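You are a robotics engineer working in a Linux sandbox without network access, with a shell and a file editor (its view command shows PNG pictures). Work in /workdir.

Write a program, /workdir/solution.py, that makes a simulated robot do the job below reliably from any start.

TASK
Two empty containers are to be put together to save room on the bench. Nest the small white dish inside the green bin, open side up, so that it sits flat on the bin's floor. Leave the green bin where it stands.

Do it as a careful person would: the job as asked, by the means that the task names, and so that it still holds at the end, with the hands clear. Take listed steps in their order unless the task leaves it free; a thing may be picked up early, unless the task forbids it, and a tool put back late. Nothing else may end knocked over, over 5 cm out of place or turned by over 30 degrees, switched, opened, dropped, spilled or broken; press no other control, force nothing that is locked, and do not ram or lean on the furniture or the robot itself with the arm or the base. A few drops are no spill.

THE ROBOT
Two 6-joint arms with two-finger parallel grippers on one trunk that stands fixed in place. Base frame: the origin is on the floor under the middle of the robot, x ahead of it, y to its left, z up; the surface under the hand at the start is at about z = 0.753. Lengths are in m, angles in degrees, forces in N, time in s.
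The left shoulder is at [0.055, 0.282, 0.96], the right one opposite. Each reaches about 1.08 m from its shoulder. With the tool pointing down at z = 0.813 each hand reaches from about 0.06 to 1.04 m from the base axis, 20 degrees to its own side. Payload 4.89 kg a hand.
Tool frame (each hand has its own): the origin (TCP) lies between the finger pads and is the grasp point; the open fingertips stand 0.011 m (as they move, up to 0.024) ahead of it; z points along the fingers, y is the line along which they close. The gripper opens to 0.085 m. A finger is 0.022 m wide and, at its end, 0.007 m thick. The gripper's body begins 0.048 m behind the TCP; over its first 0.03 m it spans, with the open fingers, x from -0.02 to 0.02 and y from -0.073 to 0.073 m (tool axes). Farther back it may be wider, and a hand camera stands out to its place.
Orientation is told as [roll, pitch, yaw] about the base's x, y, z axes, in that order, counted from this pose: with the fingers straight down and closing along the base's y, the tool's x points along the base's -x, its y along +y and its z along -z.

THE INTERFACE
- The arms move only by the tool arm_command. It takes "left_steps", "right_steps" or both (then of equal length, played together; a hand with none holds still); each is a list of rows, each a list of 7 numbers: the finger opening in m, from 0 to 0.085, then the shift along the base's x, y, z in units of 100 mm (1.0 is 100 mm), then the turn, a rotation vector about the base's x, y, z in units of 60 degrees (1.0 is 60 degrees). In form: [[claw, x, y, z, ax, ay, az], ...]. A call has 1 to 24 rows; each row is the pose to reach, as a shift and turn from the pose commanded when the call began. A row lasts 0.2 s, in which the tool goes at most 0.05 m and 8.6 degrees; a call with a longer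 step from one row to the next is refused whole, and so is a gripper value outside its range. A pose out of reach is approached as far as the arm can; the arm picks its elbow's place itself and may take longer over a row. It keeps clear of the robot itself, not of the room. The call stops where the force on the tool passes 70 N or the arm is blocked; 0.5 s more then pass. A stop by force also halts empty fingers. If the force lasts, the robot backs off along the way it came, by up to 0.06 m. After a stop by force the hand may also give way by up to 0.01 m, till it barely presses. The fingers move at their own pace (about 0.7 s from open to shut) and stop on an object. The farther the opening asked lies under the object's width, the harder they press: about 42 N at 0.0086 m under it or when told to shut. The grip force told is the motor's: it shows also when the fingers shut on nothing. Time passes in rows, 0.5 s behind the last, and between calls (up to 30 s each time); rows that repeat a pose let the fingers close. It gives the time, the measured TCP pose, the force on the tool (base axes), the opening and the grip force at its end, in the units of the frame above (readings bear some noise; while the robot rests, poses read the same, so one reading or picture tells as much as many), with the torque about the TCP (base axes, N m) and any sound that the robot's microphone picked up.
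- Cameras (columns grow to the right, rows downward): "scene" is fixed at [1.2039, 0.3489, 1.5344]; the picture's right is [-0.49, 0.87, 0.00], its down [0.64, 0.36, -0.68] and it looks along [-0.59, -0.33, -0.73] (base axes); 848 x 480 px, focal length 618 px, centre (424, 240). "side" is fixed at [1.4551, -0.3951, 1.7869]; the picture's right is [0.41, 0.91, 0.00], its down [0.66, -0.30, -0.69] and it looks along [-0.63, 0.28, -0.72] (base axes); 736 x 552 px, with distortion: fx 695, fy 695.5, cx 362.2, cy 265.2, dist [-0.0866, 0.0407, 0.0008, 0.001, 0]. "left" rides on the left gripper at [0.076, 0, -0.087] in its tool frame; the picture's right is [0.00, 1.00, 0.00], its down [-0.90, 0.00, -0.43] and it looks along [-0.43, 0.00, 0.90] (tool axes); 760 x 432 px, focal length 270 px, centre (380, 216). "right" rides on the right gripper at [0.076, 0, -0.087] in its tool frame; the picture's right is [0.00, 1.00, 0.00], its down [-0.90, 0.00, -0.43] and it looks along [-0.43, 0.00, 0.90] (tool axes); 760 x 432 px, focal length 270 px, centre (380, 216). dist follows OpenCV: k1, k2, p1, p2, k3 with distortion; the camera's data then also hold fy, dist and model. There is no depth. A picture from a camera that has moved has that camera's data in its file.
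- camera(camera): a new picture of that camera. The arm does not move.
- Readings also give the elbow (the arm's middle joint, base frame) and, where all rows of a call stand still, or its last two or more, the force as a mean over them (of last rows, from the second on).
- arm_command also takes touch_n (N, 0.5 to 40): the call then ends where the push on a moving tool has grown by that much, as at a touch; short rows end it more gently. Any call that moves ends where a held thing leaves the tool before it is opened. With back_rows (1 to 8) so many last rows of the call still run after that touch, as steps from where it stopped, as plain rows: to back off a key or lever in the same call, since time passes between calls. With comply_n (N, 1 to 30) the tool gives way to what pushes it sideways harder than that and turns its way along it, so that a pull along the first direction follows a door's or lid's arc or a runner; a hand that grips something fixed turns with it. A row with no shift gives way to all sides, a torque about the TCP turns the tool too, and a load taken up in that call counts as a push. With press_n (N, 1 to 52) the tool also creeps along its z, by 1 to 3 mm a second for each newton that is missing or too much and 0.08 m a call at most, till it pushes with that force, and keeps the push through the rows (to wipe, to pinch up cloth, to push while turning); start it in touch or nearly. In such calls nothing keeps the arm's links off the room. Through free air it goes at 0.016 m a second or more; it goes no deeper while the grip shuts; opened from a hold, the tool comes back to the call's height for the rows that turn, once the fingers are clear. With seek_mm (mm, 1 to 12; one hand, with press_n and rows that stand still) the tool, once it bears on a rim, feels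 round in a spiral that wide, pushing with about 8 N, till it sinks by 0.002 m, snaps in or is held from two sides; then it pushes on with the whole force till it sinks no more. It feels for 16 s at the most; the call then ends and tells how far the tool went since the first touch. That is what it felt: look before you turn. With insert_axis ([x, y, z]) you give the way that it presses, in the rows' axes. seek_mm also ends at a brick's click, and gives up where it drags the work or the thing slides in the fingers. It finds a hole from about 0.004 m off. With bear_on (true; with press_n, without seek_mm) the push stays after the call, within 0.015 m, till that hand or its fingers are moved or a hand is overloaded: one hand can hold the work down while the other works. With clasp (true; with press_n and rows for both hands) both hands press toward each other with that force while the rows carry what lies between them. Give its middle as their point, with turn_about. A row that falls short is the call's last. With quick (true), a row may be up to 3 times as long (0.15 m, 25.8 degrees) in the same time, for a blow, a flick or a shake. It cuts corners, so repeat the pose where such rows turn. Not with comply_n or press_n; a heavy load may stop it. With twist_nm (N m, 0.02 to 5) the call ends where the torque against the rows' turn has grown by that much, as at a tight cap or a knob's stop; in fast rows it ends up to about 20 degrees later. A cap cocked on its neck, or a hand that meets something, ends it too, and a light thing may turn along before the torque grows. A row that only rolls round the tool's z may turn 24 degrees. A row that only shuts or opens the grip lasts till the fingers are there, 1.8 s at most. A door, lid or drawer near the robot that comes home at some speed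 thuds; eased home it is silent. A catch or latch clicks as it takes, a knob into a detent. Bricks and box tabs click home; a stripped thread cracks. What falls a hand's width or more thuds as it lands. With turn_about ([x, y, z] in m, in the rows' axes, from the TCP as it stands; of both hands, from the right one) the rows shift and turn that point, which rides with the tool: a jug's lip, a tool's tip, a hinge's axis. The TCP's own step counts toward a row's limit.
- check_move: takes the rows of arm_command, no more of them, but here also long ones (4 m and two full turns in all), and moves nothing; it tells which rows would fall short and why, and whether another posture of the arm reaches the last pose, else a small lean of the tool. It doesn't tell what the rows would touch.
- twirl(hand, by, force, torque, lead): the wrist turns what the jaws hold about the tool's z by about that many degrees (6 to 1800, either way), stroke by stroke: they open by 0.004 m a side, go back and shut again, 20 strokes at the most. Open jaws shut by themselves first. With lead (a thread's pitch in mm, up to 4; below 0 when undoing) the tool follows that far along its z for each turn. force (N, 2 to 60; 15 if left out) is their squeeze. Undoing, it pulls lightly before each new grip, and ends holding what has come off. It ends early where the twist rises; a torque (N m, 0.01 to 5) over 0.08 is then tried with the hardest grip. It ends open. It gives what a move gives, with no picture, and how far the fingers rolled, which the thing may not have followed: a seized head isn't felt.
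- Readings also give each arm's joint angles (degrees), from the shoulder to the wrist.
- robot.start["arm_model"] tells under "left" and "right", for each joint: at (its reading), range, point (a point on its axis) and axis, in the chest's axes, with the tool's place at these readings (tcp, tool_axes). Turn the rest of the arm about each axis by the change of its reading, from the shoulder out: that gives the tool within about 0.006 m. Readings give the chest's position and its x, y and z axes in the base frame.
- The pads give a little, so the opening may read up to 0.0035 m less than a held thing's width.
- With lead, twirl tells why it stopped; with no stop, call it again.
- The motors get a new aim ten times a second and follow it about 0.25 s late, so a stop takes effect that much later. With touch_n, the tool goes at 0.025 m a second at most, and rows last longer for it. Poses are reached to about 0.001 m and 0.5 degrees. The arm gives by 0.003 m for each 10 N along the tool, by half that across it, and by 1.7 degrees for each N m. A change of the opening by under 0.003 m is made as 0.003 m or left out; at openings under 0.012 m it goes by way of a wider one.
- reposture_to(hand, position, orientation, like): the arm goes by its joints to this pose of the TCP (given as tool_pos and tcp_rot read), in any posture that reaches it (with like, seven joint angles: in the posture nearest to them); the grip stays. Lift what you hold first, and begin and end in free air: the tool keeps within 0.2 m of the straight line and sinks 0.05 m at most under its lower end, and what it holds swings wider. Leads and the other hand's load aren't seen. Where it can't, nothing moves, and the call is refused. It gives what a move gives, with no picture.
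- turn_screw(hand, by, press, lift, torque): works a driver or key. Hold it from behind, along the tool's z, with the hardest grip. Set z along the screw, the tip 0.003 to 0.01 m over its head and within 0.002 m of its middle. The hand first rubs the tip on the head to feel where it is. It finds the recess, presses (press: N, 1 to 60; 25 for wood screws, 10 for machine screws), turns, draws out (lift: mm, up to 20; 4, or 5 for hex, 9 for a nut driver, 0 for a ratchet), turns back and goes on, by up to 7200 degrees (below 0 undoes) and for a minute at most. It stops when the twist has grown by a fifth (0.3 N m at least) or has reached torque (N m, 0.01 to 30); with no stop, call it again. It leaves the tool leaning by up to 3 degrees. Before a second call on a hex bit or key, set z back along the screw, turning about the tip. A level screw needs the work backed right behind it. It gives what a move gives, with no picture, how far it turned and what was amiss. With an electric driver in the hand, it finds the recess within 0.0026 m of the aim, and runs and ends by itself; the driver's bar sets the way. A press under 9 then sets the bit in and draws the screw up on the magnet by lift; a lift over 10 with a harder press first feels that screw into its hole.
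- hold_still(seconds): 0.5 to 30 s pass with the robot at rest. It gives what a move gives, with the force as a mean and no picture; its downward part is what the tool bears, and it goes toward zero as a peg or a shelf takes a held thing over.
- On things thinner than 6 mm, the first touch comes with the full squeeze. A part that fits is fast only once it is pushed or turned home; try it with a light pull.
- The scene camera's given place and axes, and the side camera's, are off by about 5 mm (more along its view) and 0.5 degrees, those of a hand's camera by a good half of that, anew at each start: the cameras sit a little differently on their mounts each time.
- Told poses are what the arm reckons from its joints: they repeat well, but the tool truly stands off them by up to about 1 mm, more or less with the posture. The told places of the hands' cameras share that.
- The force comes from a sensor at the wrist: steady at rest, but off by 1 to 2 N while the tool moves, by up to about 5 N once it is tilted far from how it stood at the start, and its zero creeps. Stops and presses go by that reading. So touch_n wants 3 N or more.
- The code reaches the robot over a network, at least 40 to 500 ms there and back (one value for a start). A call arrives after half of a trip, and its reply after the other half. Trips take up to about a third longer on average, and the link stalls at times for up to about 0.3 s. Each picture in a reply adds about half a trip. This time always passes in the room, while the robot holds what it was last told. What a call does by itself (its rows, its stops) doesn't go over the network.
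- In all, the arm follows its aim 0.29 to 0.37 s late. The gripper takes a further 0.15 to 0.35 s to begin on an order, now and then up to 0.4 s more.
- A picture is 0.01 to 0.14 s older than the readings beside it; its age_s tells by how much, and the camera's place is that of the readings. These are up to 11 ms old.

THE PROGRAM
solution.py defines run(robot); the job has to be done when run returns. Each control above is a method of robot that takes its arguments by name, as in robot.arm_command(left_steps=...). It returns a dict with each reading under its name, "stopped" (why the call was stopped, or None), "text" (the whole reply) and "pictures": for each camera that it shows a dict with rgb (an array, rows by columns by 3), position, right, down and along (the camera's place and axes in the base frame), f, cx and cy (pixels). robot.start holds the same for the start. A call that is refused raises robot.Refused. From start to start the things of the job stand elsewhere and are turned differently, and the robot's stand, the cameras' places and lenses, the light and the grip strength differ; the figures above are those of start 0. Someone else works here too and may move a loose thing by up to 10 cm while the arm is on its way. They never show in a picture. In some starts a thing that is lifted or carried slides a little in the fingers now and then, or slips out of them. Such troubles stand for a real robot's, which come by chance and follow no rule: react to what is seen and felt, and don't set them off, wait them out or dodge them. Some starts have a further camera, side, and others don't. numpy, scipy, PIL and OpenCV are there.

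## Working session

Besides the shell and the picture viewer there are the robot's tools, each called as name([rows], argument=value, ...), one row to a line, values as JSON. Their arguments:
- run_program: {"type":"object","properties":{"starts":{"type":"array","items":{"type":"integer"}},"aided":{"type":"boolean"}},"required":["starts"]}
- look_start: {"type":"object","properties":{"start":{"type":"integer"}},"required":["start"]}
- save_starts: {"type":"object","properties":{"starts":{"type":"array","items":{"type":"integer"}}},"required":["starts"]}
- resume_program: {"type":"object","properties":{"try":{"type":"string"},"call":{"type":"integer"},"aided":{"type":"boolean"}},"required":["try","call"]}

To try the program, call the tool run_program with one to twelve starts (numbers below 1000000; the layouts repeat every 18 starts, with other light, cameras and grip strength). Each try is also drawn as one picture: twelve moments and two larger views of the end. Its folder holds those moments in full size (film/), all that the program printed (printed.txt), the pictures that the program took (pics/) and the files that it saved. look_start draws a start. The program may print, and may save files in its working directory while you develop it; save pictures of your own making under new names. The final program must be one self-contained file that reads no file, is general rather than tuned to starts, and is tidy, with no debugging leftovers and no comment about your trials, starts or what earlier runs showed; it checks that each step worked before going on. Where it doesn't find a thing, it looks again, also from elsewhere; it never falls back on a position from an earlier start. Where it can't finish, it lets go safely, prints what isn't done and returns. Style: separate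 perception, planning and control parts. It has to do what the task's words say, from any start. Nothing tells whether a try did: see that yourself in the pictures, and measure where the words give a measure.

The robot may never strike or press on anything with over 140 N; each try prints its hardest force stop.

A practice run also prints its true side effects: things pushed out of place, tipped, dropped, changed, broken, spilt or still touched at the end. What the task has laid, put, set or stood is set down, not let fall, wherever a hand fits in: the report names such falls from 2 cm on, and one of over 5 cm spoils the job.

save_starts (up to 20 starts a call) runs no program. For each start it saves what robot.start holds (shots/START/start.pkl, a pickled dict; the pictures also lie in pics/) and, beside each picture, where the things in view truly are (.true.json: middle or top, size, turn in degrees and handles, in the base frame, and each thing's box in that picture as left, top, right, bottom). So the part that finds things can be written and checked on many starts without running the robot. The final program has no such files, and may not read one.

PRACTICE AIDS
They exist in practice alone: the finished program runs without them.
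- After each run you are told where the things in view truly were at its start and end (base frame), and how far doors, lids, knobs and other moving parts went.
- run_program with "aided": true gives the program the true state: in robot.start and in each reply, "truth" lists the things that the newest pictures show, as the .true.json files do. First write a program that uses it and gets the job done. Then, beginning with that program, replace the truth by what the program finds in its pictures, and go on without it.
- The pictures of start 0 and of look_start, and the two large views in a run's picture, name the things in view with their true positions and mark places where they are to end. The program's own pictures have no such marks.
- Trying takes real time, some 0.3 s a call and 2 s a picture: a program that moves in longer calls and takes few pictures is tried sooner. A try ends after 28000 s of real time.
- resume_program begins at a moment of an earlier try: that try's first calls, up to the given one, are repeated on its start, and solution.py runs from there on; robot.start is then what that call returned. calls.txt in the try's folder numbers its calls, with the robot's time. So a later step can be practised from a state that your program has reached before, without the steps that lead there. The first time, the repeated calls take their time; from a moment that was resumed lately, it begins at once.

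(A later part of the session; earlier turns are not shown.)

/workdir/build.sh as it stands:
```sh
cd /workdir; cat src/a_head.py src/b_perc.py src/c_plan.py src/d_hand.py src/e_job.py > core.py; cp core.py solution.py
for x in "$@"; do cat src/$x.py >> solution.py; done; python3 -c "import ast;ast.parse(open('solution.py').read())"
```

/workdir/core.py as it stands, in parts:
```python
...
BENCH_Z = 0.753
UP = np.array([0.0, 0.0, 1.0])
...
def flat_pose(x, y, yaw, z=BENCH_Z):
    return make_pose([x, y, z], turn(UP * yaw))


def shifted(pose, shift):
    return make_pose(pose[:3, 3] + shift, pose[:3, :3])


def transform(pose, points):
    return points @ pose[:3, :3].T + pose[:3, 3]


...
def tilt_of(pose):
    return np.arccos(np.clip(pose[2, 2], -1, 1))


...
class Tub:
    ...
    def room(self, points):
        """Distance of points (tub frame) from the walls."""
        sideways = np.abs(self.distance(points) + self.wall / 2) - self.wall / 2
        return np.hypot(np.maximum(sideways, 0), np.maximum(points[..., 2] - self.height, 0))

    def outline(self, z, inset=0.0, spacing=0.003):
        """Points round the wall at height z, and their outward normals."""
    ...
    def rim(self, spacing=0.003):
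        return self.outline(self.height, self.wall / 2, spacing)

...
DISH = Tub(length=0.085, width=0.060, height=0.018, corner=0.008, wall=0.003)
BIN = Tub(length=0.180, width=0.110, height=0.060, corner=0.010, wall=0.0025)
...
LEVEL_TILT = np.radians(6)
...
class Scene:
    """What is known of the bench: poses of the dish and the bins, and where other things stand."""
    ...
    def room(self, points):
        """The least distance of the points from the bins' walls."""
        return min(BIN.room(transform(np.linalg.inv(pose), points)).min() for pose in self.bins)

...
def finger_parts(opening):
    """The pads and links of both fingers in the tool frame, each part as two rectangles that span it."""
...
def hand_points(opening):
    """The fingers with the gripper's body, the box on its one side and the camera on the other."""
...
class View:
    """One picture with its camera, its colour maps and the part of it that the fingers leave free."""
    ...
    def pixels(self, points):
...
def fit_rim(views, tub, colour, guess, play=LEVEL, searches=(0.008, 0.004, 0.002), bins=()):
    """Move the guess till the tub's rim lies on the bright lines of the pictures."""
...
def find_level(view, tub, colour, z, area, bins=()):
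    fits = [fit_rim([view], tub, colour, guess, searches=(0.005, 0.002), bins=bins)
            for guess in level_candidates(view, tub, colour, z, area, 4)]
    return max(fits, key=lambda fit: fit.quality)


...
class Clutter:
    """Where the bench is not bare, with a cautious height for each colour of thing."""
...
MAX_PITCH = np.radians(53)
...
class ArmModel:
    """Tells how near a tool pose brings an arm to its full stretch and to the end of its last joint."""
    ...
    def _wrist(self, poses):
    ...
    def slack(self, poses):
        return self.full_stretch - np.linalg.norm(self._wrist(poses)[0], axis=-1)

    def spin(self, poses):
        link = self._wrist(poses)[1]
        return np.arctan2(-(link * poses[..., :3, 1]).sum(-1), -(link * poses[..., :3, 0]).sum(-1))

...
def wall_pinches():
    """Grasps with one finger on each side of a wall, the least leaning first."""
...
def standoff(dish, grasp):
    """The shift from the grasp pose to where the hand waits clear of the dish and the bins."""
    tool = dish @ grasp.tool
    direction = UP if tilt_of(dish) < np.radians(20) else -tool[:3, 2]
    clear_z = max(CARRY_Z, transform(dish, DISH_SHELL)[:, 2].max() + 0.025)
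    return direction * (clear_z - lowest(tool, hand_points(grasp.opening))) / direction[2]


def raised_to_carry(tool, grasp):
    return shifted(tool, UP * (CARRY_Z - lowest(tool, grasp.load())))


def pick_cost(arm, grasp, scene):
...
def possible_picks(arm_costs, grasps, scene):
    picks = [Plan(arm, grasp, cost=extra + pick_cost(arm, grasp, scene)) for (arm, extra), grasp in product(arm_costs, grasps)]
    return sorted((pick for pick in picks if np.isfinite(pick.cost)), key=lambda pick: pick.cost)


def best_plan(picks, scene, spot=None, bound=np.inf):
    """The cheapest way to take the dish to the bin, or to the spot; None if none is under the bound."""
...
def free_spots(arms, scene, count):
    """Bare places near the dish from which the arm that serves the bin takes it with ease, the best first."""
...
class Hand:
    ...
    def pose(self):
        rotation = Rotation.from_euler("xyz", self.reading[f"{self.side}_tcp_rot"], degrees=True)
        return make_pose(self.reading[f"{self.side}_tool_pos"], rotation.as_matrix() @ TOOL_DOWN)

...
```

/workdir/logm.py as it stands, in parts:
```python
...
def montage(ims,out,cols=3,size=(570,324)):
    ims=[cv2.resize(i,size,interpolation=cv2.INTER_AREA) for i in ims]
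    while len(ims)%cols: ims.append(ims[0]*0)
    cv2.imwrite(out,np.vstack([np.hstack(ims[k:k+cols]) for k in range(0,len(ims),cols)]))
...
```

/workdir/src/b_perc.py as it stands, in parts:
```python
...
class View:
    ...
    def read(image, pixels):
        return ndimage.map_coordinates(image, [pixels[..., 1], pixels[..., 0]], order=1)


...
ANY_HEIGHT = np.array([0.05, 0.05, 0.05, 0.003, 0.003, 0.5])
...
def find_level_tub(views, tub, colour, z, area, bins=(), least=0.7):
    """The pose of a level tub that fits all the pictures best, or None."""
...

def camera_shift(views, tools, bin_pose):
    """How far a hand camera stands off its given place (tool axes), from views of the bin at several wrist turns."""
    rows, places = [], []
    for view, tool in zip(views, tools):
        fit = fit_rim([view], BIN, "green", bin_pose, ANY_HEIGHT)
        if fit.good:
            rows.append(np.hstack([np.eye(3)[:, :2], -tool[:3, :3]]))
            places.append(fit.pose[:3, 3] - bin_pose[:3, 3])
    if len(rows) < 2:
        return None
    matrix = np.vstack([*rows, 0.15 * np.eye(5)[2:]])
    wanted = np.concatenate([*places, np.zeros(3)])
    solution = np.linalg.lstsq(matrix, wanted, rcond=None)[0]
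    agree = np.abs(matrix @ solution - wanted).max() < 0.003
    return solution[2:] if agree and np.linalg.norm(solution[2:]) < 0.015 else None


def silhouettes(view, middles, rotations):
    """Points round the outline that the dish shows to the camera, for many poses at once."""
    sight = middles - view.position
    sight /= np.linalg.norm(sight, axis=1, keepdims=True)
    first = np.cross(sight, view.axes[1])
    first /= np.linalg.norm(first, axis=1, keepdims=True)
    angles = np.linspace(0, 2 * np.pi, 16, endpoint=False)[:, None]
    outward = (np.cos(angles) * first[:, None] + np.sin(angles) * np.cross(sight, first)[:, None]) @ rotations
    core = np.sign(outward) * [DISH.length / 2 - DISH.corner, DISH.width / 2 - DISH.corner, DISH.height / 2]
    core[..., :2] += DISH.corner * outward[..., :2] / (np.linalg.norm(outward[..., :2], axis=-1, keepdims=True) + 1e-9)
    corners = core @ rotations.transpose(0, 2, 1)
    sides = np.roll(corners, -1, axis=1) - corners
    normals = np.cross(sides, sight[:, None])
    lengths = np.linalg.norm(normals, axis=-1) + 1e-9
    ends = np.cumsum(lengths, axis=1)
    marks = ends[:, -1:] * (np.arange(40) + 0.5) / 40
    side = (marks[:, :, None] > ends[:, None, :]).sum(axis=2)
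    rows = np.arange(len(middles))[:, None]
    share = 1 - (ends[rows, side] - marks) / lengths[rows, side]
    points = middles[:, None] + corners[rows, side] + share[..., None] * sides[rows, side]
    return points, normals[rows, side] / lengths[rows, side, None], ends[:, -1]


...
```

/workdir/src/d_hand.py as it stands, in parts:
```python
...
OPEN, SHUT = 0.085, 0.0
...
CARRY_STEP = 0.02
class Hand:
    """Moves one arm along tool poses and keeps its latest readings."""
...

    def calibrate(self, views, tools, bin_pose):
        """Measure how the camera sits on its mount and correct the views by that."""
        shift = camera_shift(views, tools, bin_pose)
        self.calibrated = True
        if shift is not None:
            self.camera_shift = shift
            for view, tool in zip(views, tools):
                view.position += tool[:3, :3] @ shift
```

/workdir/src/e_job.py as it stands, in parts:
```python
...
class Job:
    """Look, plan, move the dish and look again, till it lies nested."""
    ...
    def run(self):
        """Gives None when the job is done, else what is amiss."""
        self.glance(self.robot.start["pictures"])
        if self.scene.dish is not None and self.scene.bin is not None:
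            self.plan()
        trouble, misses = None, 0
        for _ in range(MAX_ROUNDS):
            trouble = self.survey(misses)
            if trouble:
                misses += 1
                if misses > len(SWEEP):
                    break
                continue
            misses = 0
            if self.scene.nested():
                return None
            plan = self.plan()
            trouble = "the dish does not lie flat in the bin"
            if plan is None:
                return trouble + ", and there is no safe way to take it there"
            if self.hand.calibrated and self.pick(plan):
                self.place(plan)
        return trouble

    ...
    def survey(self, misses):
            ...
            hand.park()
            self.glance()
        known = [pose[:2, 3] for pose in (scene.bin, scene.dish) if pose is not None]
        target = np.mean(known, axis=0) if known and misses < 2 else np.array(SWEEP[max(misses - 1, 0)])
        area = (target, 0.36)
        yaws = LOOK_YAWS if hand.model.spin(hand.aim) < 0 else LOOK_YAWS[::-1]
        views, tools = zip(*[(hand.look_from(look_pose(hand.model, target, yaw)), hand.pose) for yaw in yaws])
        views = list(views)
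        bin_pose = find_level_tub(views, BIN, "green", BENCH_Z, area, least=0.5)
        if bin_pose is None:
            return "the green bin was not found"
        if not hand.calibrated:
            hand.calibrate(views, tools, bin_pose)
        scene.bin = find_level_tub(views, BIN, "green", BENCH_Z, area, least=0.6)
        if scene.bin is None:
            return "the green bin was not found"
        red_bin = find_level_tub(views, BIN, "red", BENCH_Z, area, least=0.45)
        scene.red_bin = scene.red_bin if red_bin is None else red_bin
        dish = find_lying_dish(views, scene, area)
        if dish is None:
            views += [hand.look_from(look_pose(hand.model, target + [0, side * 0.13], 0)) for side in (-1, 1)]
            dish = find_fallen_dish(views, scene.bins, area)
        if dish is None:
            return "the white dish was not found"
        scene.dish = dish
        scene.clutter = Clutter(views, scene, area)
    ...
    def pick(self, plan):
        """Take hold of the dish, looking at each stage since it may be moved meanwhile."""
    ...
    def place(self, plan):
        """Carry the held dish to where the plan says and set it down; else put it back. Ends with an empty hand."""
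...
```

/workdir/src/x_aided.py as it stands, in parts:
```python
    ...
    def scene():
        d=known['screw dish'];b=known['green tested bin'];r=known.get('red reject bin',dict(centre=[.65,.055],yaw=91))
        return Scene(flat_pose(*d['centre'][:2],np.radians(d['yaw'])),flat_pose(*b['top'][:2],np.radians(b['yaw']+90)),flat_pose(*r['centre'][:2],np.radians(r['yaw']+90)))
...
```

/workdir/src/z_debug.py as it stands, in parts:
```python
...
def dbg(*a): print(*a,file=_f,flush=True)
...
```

```bash
cd /workdir; cat > data.py <<'E'
import pickle,glob,json,time
from core import *
from reach import truth
from logm import montage
def mkview(e,shift=True):
    parts=[transform(e['tool'],p.reshape(-1,3)) for p in finger_parts(min(max(e['opening'],0),.085))] if e['cam'] in('left','right') else ()
    v=View(e['pic'],parts)
    if shift and 'shift' in e: v.position+=e['tool'][:3,:3]@e['shift']
    return v
def load(run): return pickle.load(open(f'runs/{run}/log.pkl','rb'))
def surveys(run):
    "list of (view entries, scene entry, shift)"
    L=load(run);out=[];cur=[]
    for i,e in enumerate(L):
        if e['kind']=='view' and e['tag'] in('look_from',): cur.append(e)
        elif e['kind']=='scene' and cur:
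            later=[x for x in L[i:] if x['kind']=='view' and x['cam']==cur[0]['cam']]
            sh=later[0]['shift'] if later else cur[-1]['shift']
            for c in cur: c['shift']=sh
            out.append((cur,e));cur=[]
    return out
def tdish(t):
    d=t['screw dish'];return flat_pose(*d['centre'][:2],np.radians(d['yaw']),d['centre'][2]-.009)
def tbin(t):
    b=t['green tested bin'];return flat_pose(*b['top'][:2],np.radians(b['yaw']+90))
def tred(t):
    b=t.get('red reject bin');return b and flat_pose(*b['centre'][:2],np.radians(b['yaw']+90))
def draw(im,v,tub,pose,col,full=False):
    for pts in ([tub.rim()[0]]+([tub.outline(0)[0]] if full else [])):
        cv2.polylines(im,[(v.pixels(transform(pose,pts))*16).round().astype(np.int32)],True,col,1,cv2.LINE_AA,4)
E
cat logm.py | head -20; cat > t3.py <<'E'
from data import *
ims=[]
for run,k in (('008_start5',0),('008_start7',1)):
    es,sc=surveys(run)[k];vs=[mkview(e,False) for e in es];b=tbin(es[0]['truth']) if 'green tested bin' in es[0]['truth'] else tbin(sc['truth'])
    area=(np.mean([b[:2,3],tdish(sc['truth'])[:2,3]],axis=0),.36)
    gs=[find_level(v,BIN,'green',BENCH_Z,area) for v in vs]
    for e,v,g in zip(es,vs,gs):
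        f=fit_rim(vs,BIN,'green',g.pose);print(np.round(g.pose[:3,3],4),round(g.found,2),round(g.seen,2),'joint',np.round(f.pose[:3,3],4),round(f.found,2),round(f.seen,2))
        im=e['pic']['rgb'].copy();draw(im,v,BIN,g.pose,(255,0,255));ims.append(im)
    print(b[:3,3],[x['shift'] for x in load(run) if x['kind']=='view'][-1])
montage(ims,'pics/a.png',2,(760,432))
E
python3 t3.py; grep camera_shift runs/00[68]_*/dbg.txt
```

```text
import sys,pickle,cv2,numpy as np
def montage(ims,out,cols=3,size=(570,324)):
    ims=[cv2.resize(i,size,interpolation=cv2.INTER_AREA) for i in ims]
    while len(ims)%cols: ims.append(ims[0]*0)
    cv2.imwrite(out,np.vstack([np.hstack(ims[k:k+cols]) for k in range(0,len(ims),cols)]))
if __name__=='__main__':
    ims=[]
    for run in sys.argv[2:]:
        for e in pickle.load(open(f'runs/{run}/log.pkl','rb')):
            if e['tag'] in sys.argv[1].split(',') and e['cam'] in('left','right'):
                im=e['pic']['rgb'][:,:,::-1].copy();cv2.putText(im,run+' '+e['tag'],(5,25),0,.8,(0,255,255),2);ims.append(im)
    montage(ims,'pics/a.png')
[ 0.8008 -0.0454  0.7459] 0.99 0.98 joint [ 0.8015 -0.0475  0.7485] 0.49 1.0
[ 0.8034 -0.0484  0.7471] 0.99 0.91 joint [ 0.8015 -0.0475  0.7486] 0.49 1.0
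[ 0.8016 -0.0526  0.747 ] 0.99 0.98 joint [ 0.8015 -0.0476  0.7486] 0.48 1.0
[ 0.8   -0.05   0.753] [ 0.00334823  0.00068645 -0.00605603]
[ 0.7993 -0.0446  0.7523] 0.93 1.0 joint [ 0.7979 -0.0481  0.7487] 0.42 1.0
[ 0.7953 -0.0481  0.7529] 1.0 1.0 joint [ 0.7979 -0.0482  0.7488] 0.42 1.0
[ 0.7969 -0.0533  0.7525] 0.99 0.84 joint [ 0.7979 -0.0489  0.7488] 0.44 1.0
[ 0.8   -0.05   0.753] [-4.89585966e-03 -9.60116037e-04  4.77753419e-05]
runs/006_start0/dbg.txt:camera_shift -> [-0.0016  0.0007  0.0043]  (0.1s)
runs/006_start10/dbg.txt:camera_shift -> [ 0.0015  0.0011 -0.0002]  (0.1s)
runs/006_start13/dbg.txt:camera_shift -> [-0.0013 -0.     -0.001 ]  (0.1s)
runs/008_start1/dbg.txt:camera_shift -> [-0.0005  0.002  -0.0019]  (0.1s)
runs/008_start11/dbg.txt:camera_shift -> [-0.0033  0.0003  0.0035]  (0.1s)
runs/008_start2/dbg.txt:camera_shift -> [ 0.0021  0.0004 -0.0003]  (0.1s)
runs/008_start5/dbg.txt:camera_shift -> [ 0.0033  0.0007 -0.0061]  (0.1s)
runs/008_start6/dbg.txt:camera_shift -> [ 0.0009 -0.0011  0.0005]  (0.1s)
runs/008_start7/dbg.txt:camera_shift -> [-0.0024  0.0013  0.0063]  (0.1s)
runs/008_start7/dbg.txt:camera_shift -> [-0.0049 -0.001   0.    ]  (0.2s)
```

```bash
cd /workdir; cat > t4.py <<'E'
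from data import *
es,sc=surveys('008_start1')[-1];vs=[mkview(e) for e in es]
S=Scene(*sc['scene']);print(np.round(S.dish,3))
S.clutter=Clutter(vs,S,(S.dish[:2,3],.36))
ims=[]
for e,v in zip(es,vs):
    im=e['pic']['rgb'].copy();draw(im,v,DISH,S.dish,(255,0,255));ims.append(im[:,:,::-1])
c=S.clutter.distances
ims.append(cv2.resize((np.dstack([c['blue']>0,c['white']>0,c['other']>0])*255).astype(np.uint8),(760,432),interpolation=0))
montage(ims,'pics/a.png',2,(760,432))
s=pickle.load(open(f'shots/1/start.pkl','rb'));arms=[ArmModel(s,k) for k in ('right','left')]
for arm in arms:
  for g in wall_pinches():
    tool=S.dish@g.tool
    if -tool[2,2]<np.cos(MAX_PITCH): continue
    away=standoff(S.dish,g);hand=transform(tool,hand_points(g.opening))
    print(arm.side,round(np.degrees(g.lean)),np.round(g.tool[:3,3],3),'slack',round(arm.slack(tool),3),round(arm.slack(shifted(tool,away)),3),round(arm.slack(raised_to_carry(tool,g)),3),'spin',round(np.degrees(arm.spin(tool))),'wz',round(arm._wrist(tool)[0][2]+.96-.753,3),'low',round(hand[:,2].min()-.753,3),'room',round(S.room(hand),3),pick_cost(arm,g,S)) if abs(g.lean)>.85 and g.tool[1,3]*np.sign(S.dish[2,1])>-0.005 else 0
E
python3 t4.py
```

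```text
[[-0.999  0.033 -0.036  0.92 ]
 [ 0.036  0.006 -0.999 -0.058]
 [-0.032 -0.999 -0.007  0.784]
 [ 0.     0.     0.     1.   ]]
right 52 [ 0.041 -0.009  0.028] slack 0.099 0.11 0.095 spin 83 wz 0.217 low 0.012 room 0.0 inf
right 52 [-0.041 -0.009  0.028] slack 0.019 0.029 0.014 spin 83 wz 0.22 low 0.014 room 0.0 inf
right -52 [ 0.041 -0.009  0.028] slack 0.099 0.11 0.095 spin -97 wz 0.217 low 0.012 room 0.0 inf
right -52 [-0.041 -0.009  0.028] slack 0.019 0.029 0.014 spin -97 wz 0.22 low 0.014 room 0.0 inf
right 60 [ 0.041 -0.008  0.026] slack 0.091 0.099 0.085 spin 81 wz 0.234 low 0.01 room 0.0 inf
right 60 [-0.041 -0.008  0.026] slack 0.012 0.018 0.005 spin 82 wz 0.238 low 0.012 room 0.0 inf
right -60 [ 0.041 -0.008  0.026] slack 0.091 0.099 0.085 spin -99 wz 0.234 low 0.01 room 0.0 inf
right -60 [-0.041 -0.008  0.026] slack 0.012 0.018 0.005 spin -98 wz 0.238 low 0.012 room 0.0 inf
right 52 [ 0.041 -0.014  0.028] slack 0.1 0.109 0.094 spin 83 wz 0.222 low 0.017 room 0.0 inf
right 52 [ 0.041 -0.004  0.028] slack 0.099 0.111 0.095 spin 83 wz 0.212 low 0.007 room 0.0 inf
right 52 [-0.041 -0.014  0.028] slack 0.019 0.028 0.014 spin 83 wz 0.225 low 0.019 room 0.0 inf
right 52 [-0.041 -0.004  0.028] slack 0.019 0.029 0.015 spin 83 wz 0.215 low 0.009 room 0.0 inf
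right -52 [ 0.041 -0.004  0.028] slack 0.099 0.111 0.095 spin -97 wz 0.212 low 0.007 room 0.0 inf
right -52 [ 0.041 -0.014  0.028] slack 0.1 0.109 0.094 spin -97 wz 0.222 low 0.017 room 0.0 inf
right -52 [-0.041 -0.004  0.028] slack 0.019 0.029 0.015 spin -97 wz 0.215 low 0.009 room 0.0 inf
right -52 [-0.041 -0.014  0.028] slack 0.019 0.028 0.014 spin -97 wz 0.225 low 0.019 room 0.0 inf
right 60 [ 0.041 -0.011  0.026] slack 0.091 0.098 0.084 spin 81 wz 0.238 low 0.013 room 0.0 inf
right 60 [ 0.041 -0.004  0.026] slack 0.091 0.099 0.085 spin 81 wz 0.231 low 0.006 room 0.0 inf
right 60 [-0.041 -0.011  0.026] slack 0.012 0.018 0.005 spin 82 wz 0.241 low 0.016 room 0.0 inf
right 60 [-0.041 -0.004  0.026] slack 0.012 0.019 0.006 spin 82 wz 0.234 low 0.009 room 0.0 inf
right -60 [ 0.041 -0.004  0.026] slack 0.091 0.099 0.085 spin -99 wz 0.231 low 0.006 room 0.0 inf
right -60 [ 0.041 -0.011  0.026] slack 0.091 0.098 0.084 spin -99 wz 0.238 low 0.013 room 0.0 inf
right -60 [-0.041 -0.004  0.026] slack 0.012 0.019 0.006 spin -98 wz 0.234 low 0.009 room 0.0 inf
right -60 [-0.041 -0.011  0.026] slack 0.012 0.018 0.005 spin -98 wz 0.241 low 0.016 room 0.0 inf
left 52 [ 0.041 -0.009  0.028] slack -0.121 -0.165 -0.129 spin 126 wz 0.262 low 0.012 room 0.0 inf
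left 52 [-0.041 -0.009  0.028] slack -0.187 -0.227 -0.194 spin 124 wz 0.262 low 0.014 room 0.0 inf
left -52 [ 0.041 -0.009  0.028] slack -0.121 -0.165 -0.129 spin -54 wz 0.262 low 0.012 room 0.0 inf
left -52 [-0.041 -0.009  0.028] slack -0.187 -0.227 -0.194 spin -56 wz 0.262 low 0.014 room 0.0 inf
left 60 [ 0.041 -0.008  0.026] slack -0.1 -0.135 -0.108 spin 122 wz 0.27 low 0.01 room 0.0 inf
left 60 [-0.041 -0.008  0.026] slack -0.168 -0.199 -0.176 spin 120 wz 0.27 low 0.012 room 0.0 inf
left -60 [ 0.041 -0.008  0.026] slack -0.1 -0.135 -0.108 spin -58 wz 0.27 low 0.01 room 0.0 inf
left -60 [-0.041 -0.008  0.026] slack -0.168 -0.199 -0.176 spin -60 wz 0.27 low 0.012 room 0.0 inf
left 52 [ 0.041 -0.014  0.028] slack -0.121 -0.162 -0.129 spin 126 wz 0.267 low 0.017 room 0.0 inf
left 52 [ 0.041 -0.004  0.028] slack -0.121 -0.168 -0.128 spin 126 wz 0.257 low 0.007 room 0.0 inf
left 52 [-0.041 -0.014  0.028] slack -0.188 -0.224 -0.195 spin 124 wz 0.267 low 0.019 room 0.0 inf
left 52 [-0.041 -0.004  0.028] slack -0.187 -0.229 -0.194 spin 124 wz 0.257 low 0.009 room 0.0 inf
left -52 [ 0.041 -0.004  0.028] slack -0.121 -0.168 -0.128 spin -54 wz 0.257 low 0.007 room 0.0 inf
left -52 [ 0.041 -0.014  0.028] slack -0.121 -0.162 -0.129 spin -54 wz 0.267 low 0.017 room 0.0 inf
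left -52 [-0.041 -0.004  0.028] slack -0.187 -0.229 -0.194 spin -56 wz 0.257 low 0.009 room 0.0 inf
left -52 [-0.041 -0.014  0.028] slack -0.188 -0.224 -0.195 spin -56 wz 0.267 low 0.019 room 0.0 inf
left 60 [ 0.041 -0.011  0.026] slack -0.101 -0.133 -0.109 spin 122 wz 0.273 low 0.013 room 0.0 inf
left 60 [ 0.041 -0.004  0.026] slack -0.1 -0.136 -0.108 spin 122 wz 0.266 low 0.006 room 0.0 inf
left 60 [-0.041 -0.011  0.026] slack -0.168 -0.198 -0.176 spin 120 wz 0.274 low 0.016 room 0.0 inf
left 60 [-0.041 -0.004  0.026] slack -0.168 -0.2 -0.175 spin 120 wz 0.267 low 0.009 room 0.0 inf
left -60 [ 0.041 -0.004  0.026] slack -0.1 -0.136 -0.108 spin -58 wz 0.266 low 0.006 room 0.0 inf
left -60 [ 0.041 -0.011  0.026] slack -0.101 -0.133 -0.109 spin -58 wz 0.273 low 0.013 room 0.0 inf
left -60 [-0.041 -0.004  0.026] slack -0.168 -0.2 -0.175 spin -60 wz 0.267 low 0.009 room 0.0 inf
left -60 [-0.041 -0.011  0.026] slack -0.168 -0.198 -0.176 spin -60 wz 0.274 low 0.016 room 0.0 inf
```

View /workdir/pics/a.png

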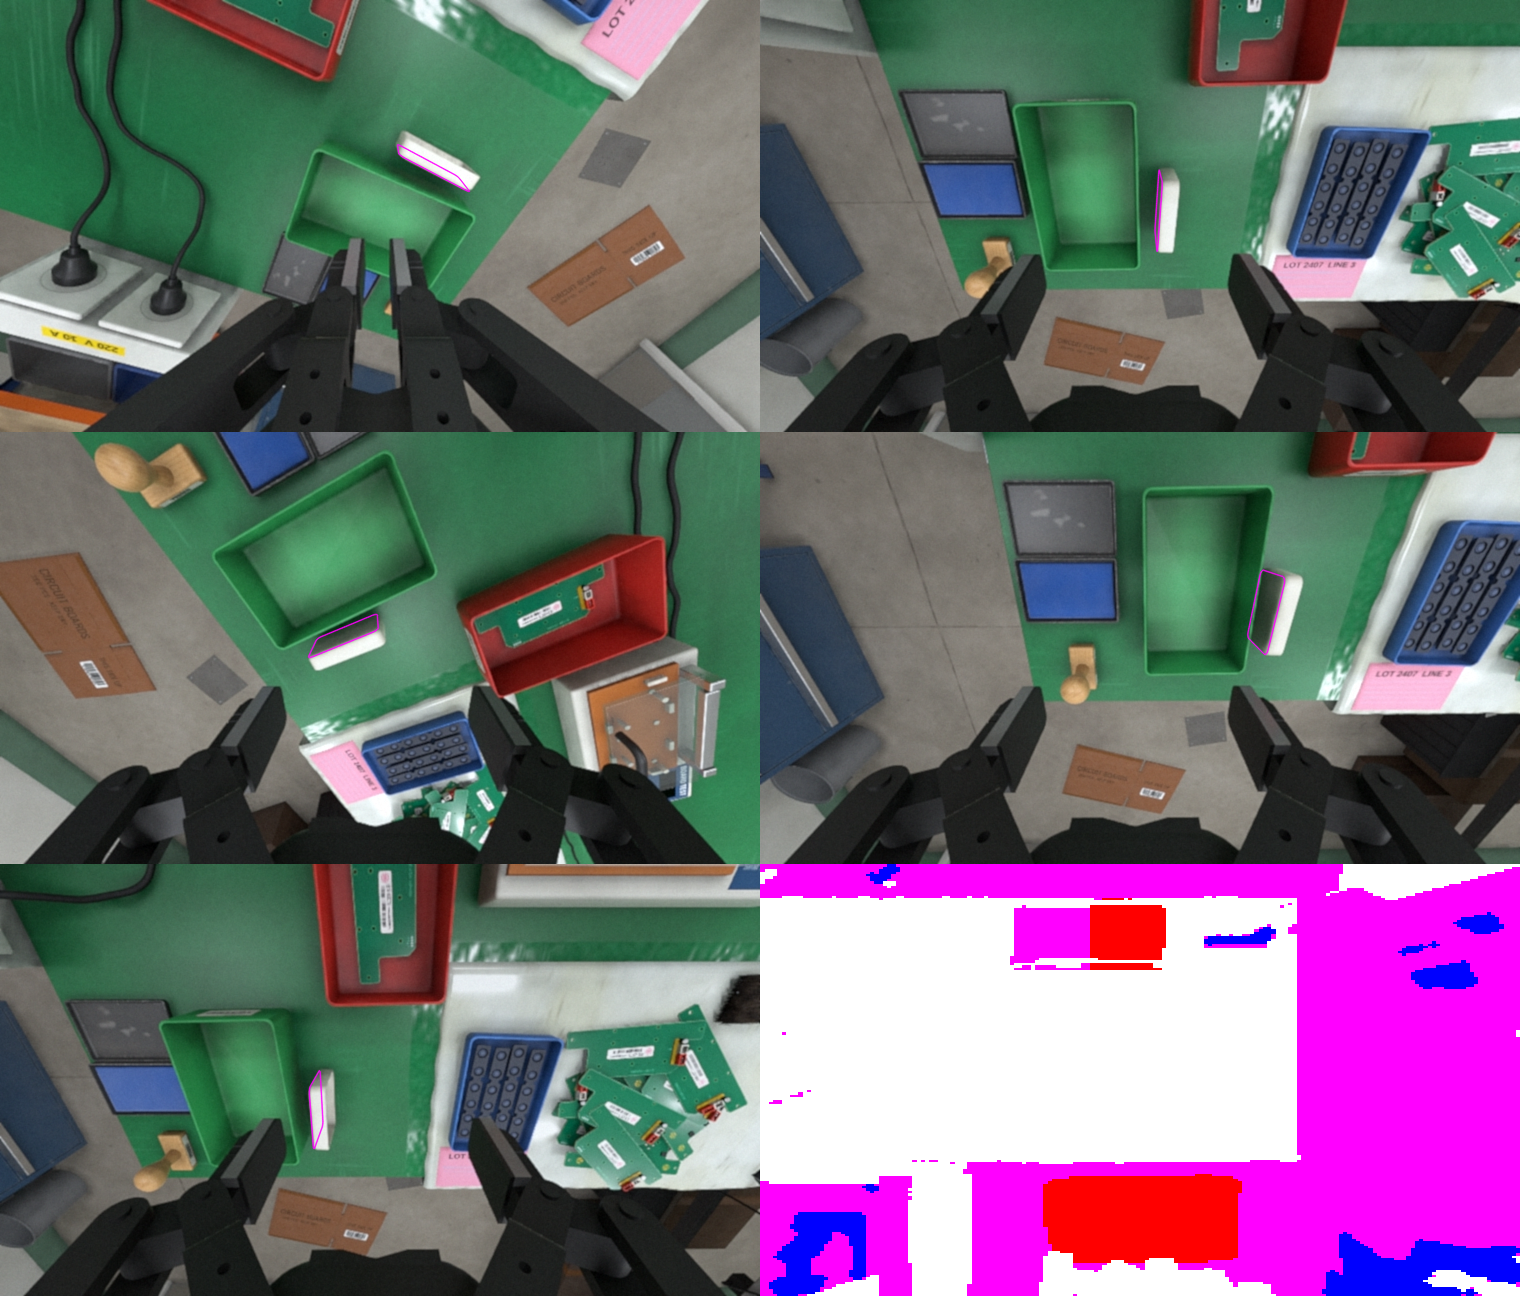

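```bash
cd /workdir; python3 - <<'E'
import re
s=open('src/b_perc.py').read()
a=s.index('def camera_shift');b=s.index('def silhouettes')
s=s[:a]+'''def camera_shift(views, tools, area):
    """How far a hand camera stands off its given place (tool axes), from views of the bin at several wrist turns."""
    rows, places = [], []
    for view, tool in zip(views, tools):
        fit = fit_rim([view], BIN, "green", find_level(view, BIN, "green", BENCH_Z, area).pose, ANY_HEIGHT)
        if fit.good:
            rows.append(np.hstack([np.eye(3)[:, :2], -tool[:3, :3]]))
            places.append(fit.pose[:3, 3] - UP * BENCH_Z)
    if len(rows) < 2:
        return None
    matrix = np.vstack([*rows, 0.15 * np.eye(5)[2:]])
    wanted = np.concatenate([*places, np.zeros(3)])
    solution = np.linalg.lstsq(matrix, wanted, rcond=None)[0]
    agree = np.abs(matrix @ solution - wanted).max() < 0.003
    return solution[2:] if agree and np.linalg.norm(solution[2:]) < 0.018 else None


'''+s[b:]
open('src/b_perc.py','w').write(s)
s=open('src/d_hand.py').read()
a=s.index('    def calibrate')
s=s[:a]+'''    def calibrate(self, views, tools, area):
        """Measure how the camera sits on its mount and correct the views by that."""
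        shift = camera_shift(views, tools, area)
        if shift is not None:
            self.camera_shift, self.calibrated = shift, True
            for view, tool in zip(views, tools):
                view.position += tool[:3, :3] @ shift
'''
open('src/d_hand.py','w').write(s)
s=open('src/e_job.py').read()
a=s.index('        bin_pose = find_level_tub(views, BIN, "green", BENCH_Z, area, least=0.5)');b=s.index('        red_bin = find_level_tub')
s=s[:a]+'''        if not hand.calibrated:
            hand.calibrate(views, tools, area)
        bin_pose = find_level_tub(views, BIN, "green", BENCH_Z, area, least=0.55)
        if bin_pose is None:
            return "the green bin was not found"
        scene.bin = bin_pose
'''+s[b:]
s=s.replace('''            plan = self.plan()
            trouble =''','''            looked_with = self.hand
            plan = self.plan()
            trouble =''').replace("if self.hand.calibrated and self.pick(plan):","if self.hand is looked_with and self.pick(plan):")
open('src/e_job.py','w').write(s)
E
cat > src/x_drop.py <<'E'

# ---- test fixture: lets the dish go on the way, to practise the recovery
DROPS=[7];_rng=np.random.default_rng()
_follow=Hand.follow
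def _fo(s,path,step=0.04,**o):
    if step==CARRY_STEP and len(path)>5 and s.opening==SHUT and DROPS[0]>0 and np.linalg.norm(path[-1][:3,3]-path[0][:3,3])>0.05 and JOB[0].level_pick:
        DROPS[0]-=1;rb=s.robot;u=_rng.uniform(0.1,0.62)
        class R:
            def arm_command(_,**k):
                rows=k[s.side+'_steps'];n=int(u*len(rows));dbg('FIXTURE DROP at',n,'of',len(rows))
                for r in rows[n:]: r[0]=0.012
                s.opening=0.012;s.robot=rb
                return rb.arm_command(**k)
        s.robot=R()
        _follow(s,path,step);return False
    return _follow(s,path,step,**o)
Hand.follow=_fo
JOB=[None];_jr=Job.run;_pk=Job.pick
def _pick(j,p):
    j.level_pick=tilt_of(j.scene.dish)<LEVEL_TILT and j.scene.dish[2,3]<BENCH_Z+.01
    return _pk(j,p)
Job.pick=_pick
MAX_ROUNDS=30
def _jrun(j):
    JOB[0]=j;r=_jr(j)
    while r is None and DROPS[0]>0:
        dbg('FIXTURE takes it out again')
        sc=j.scene;arms=[(j.hand.model,0)];picks=possible_picks(arms,wall_pinches(),sc)
        spots=[x for x in free_spots([j.hand.model],sc,150) if x[1,3]>sc.bin[1,3]+.08] or free_spots([j.hand.model],sc,150)
        for i in _rng.permutation(len(spots))[:20]:
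            p=best_plan(picks,sc,spots[i])
            if p: break
        if not p: dbg('FIXTURE no way out');break
        d,DROPS[0]=DROPS[0],0
        if j.pick(p): j.place(p)
        DROPS[0]=d;g=j.glance;j.glance=lambda *a:None;r=_jr(j);j.glance=g
    return r
Job.run=_jrun
E
sh build.sh z_debug x_drop
```

```text
(no output)
```

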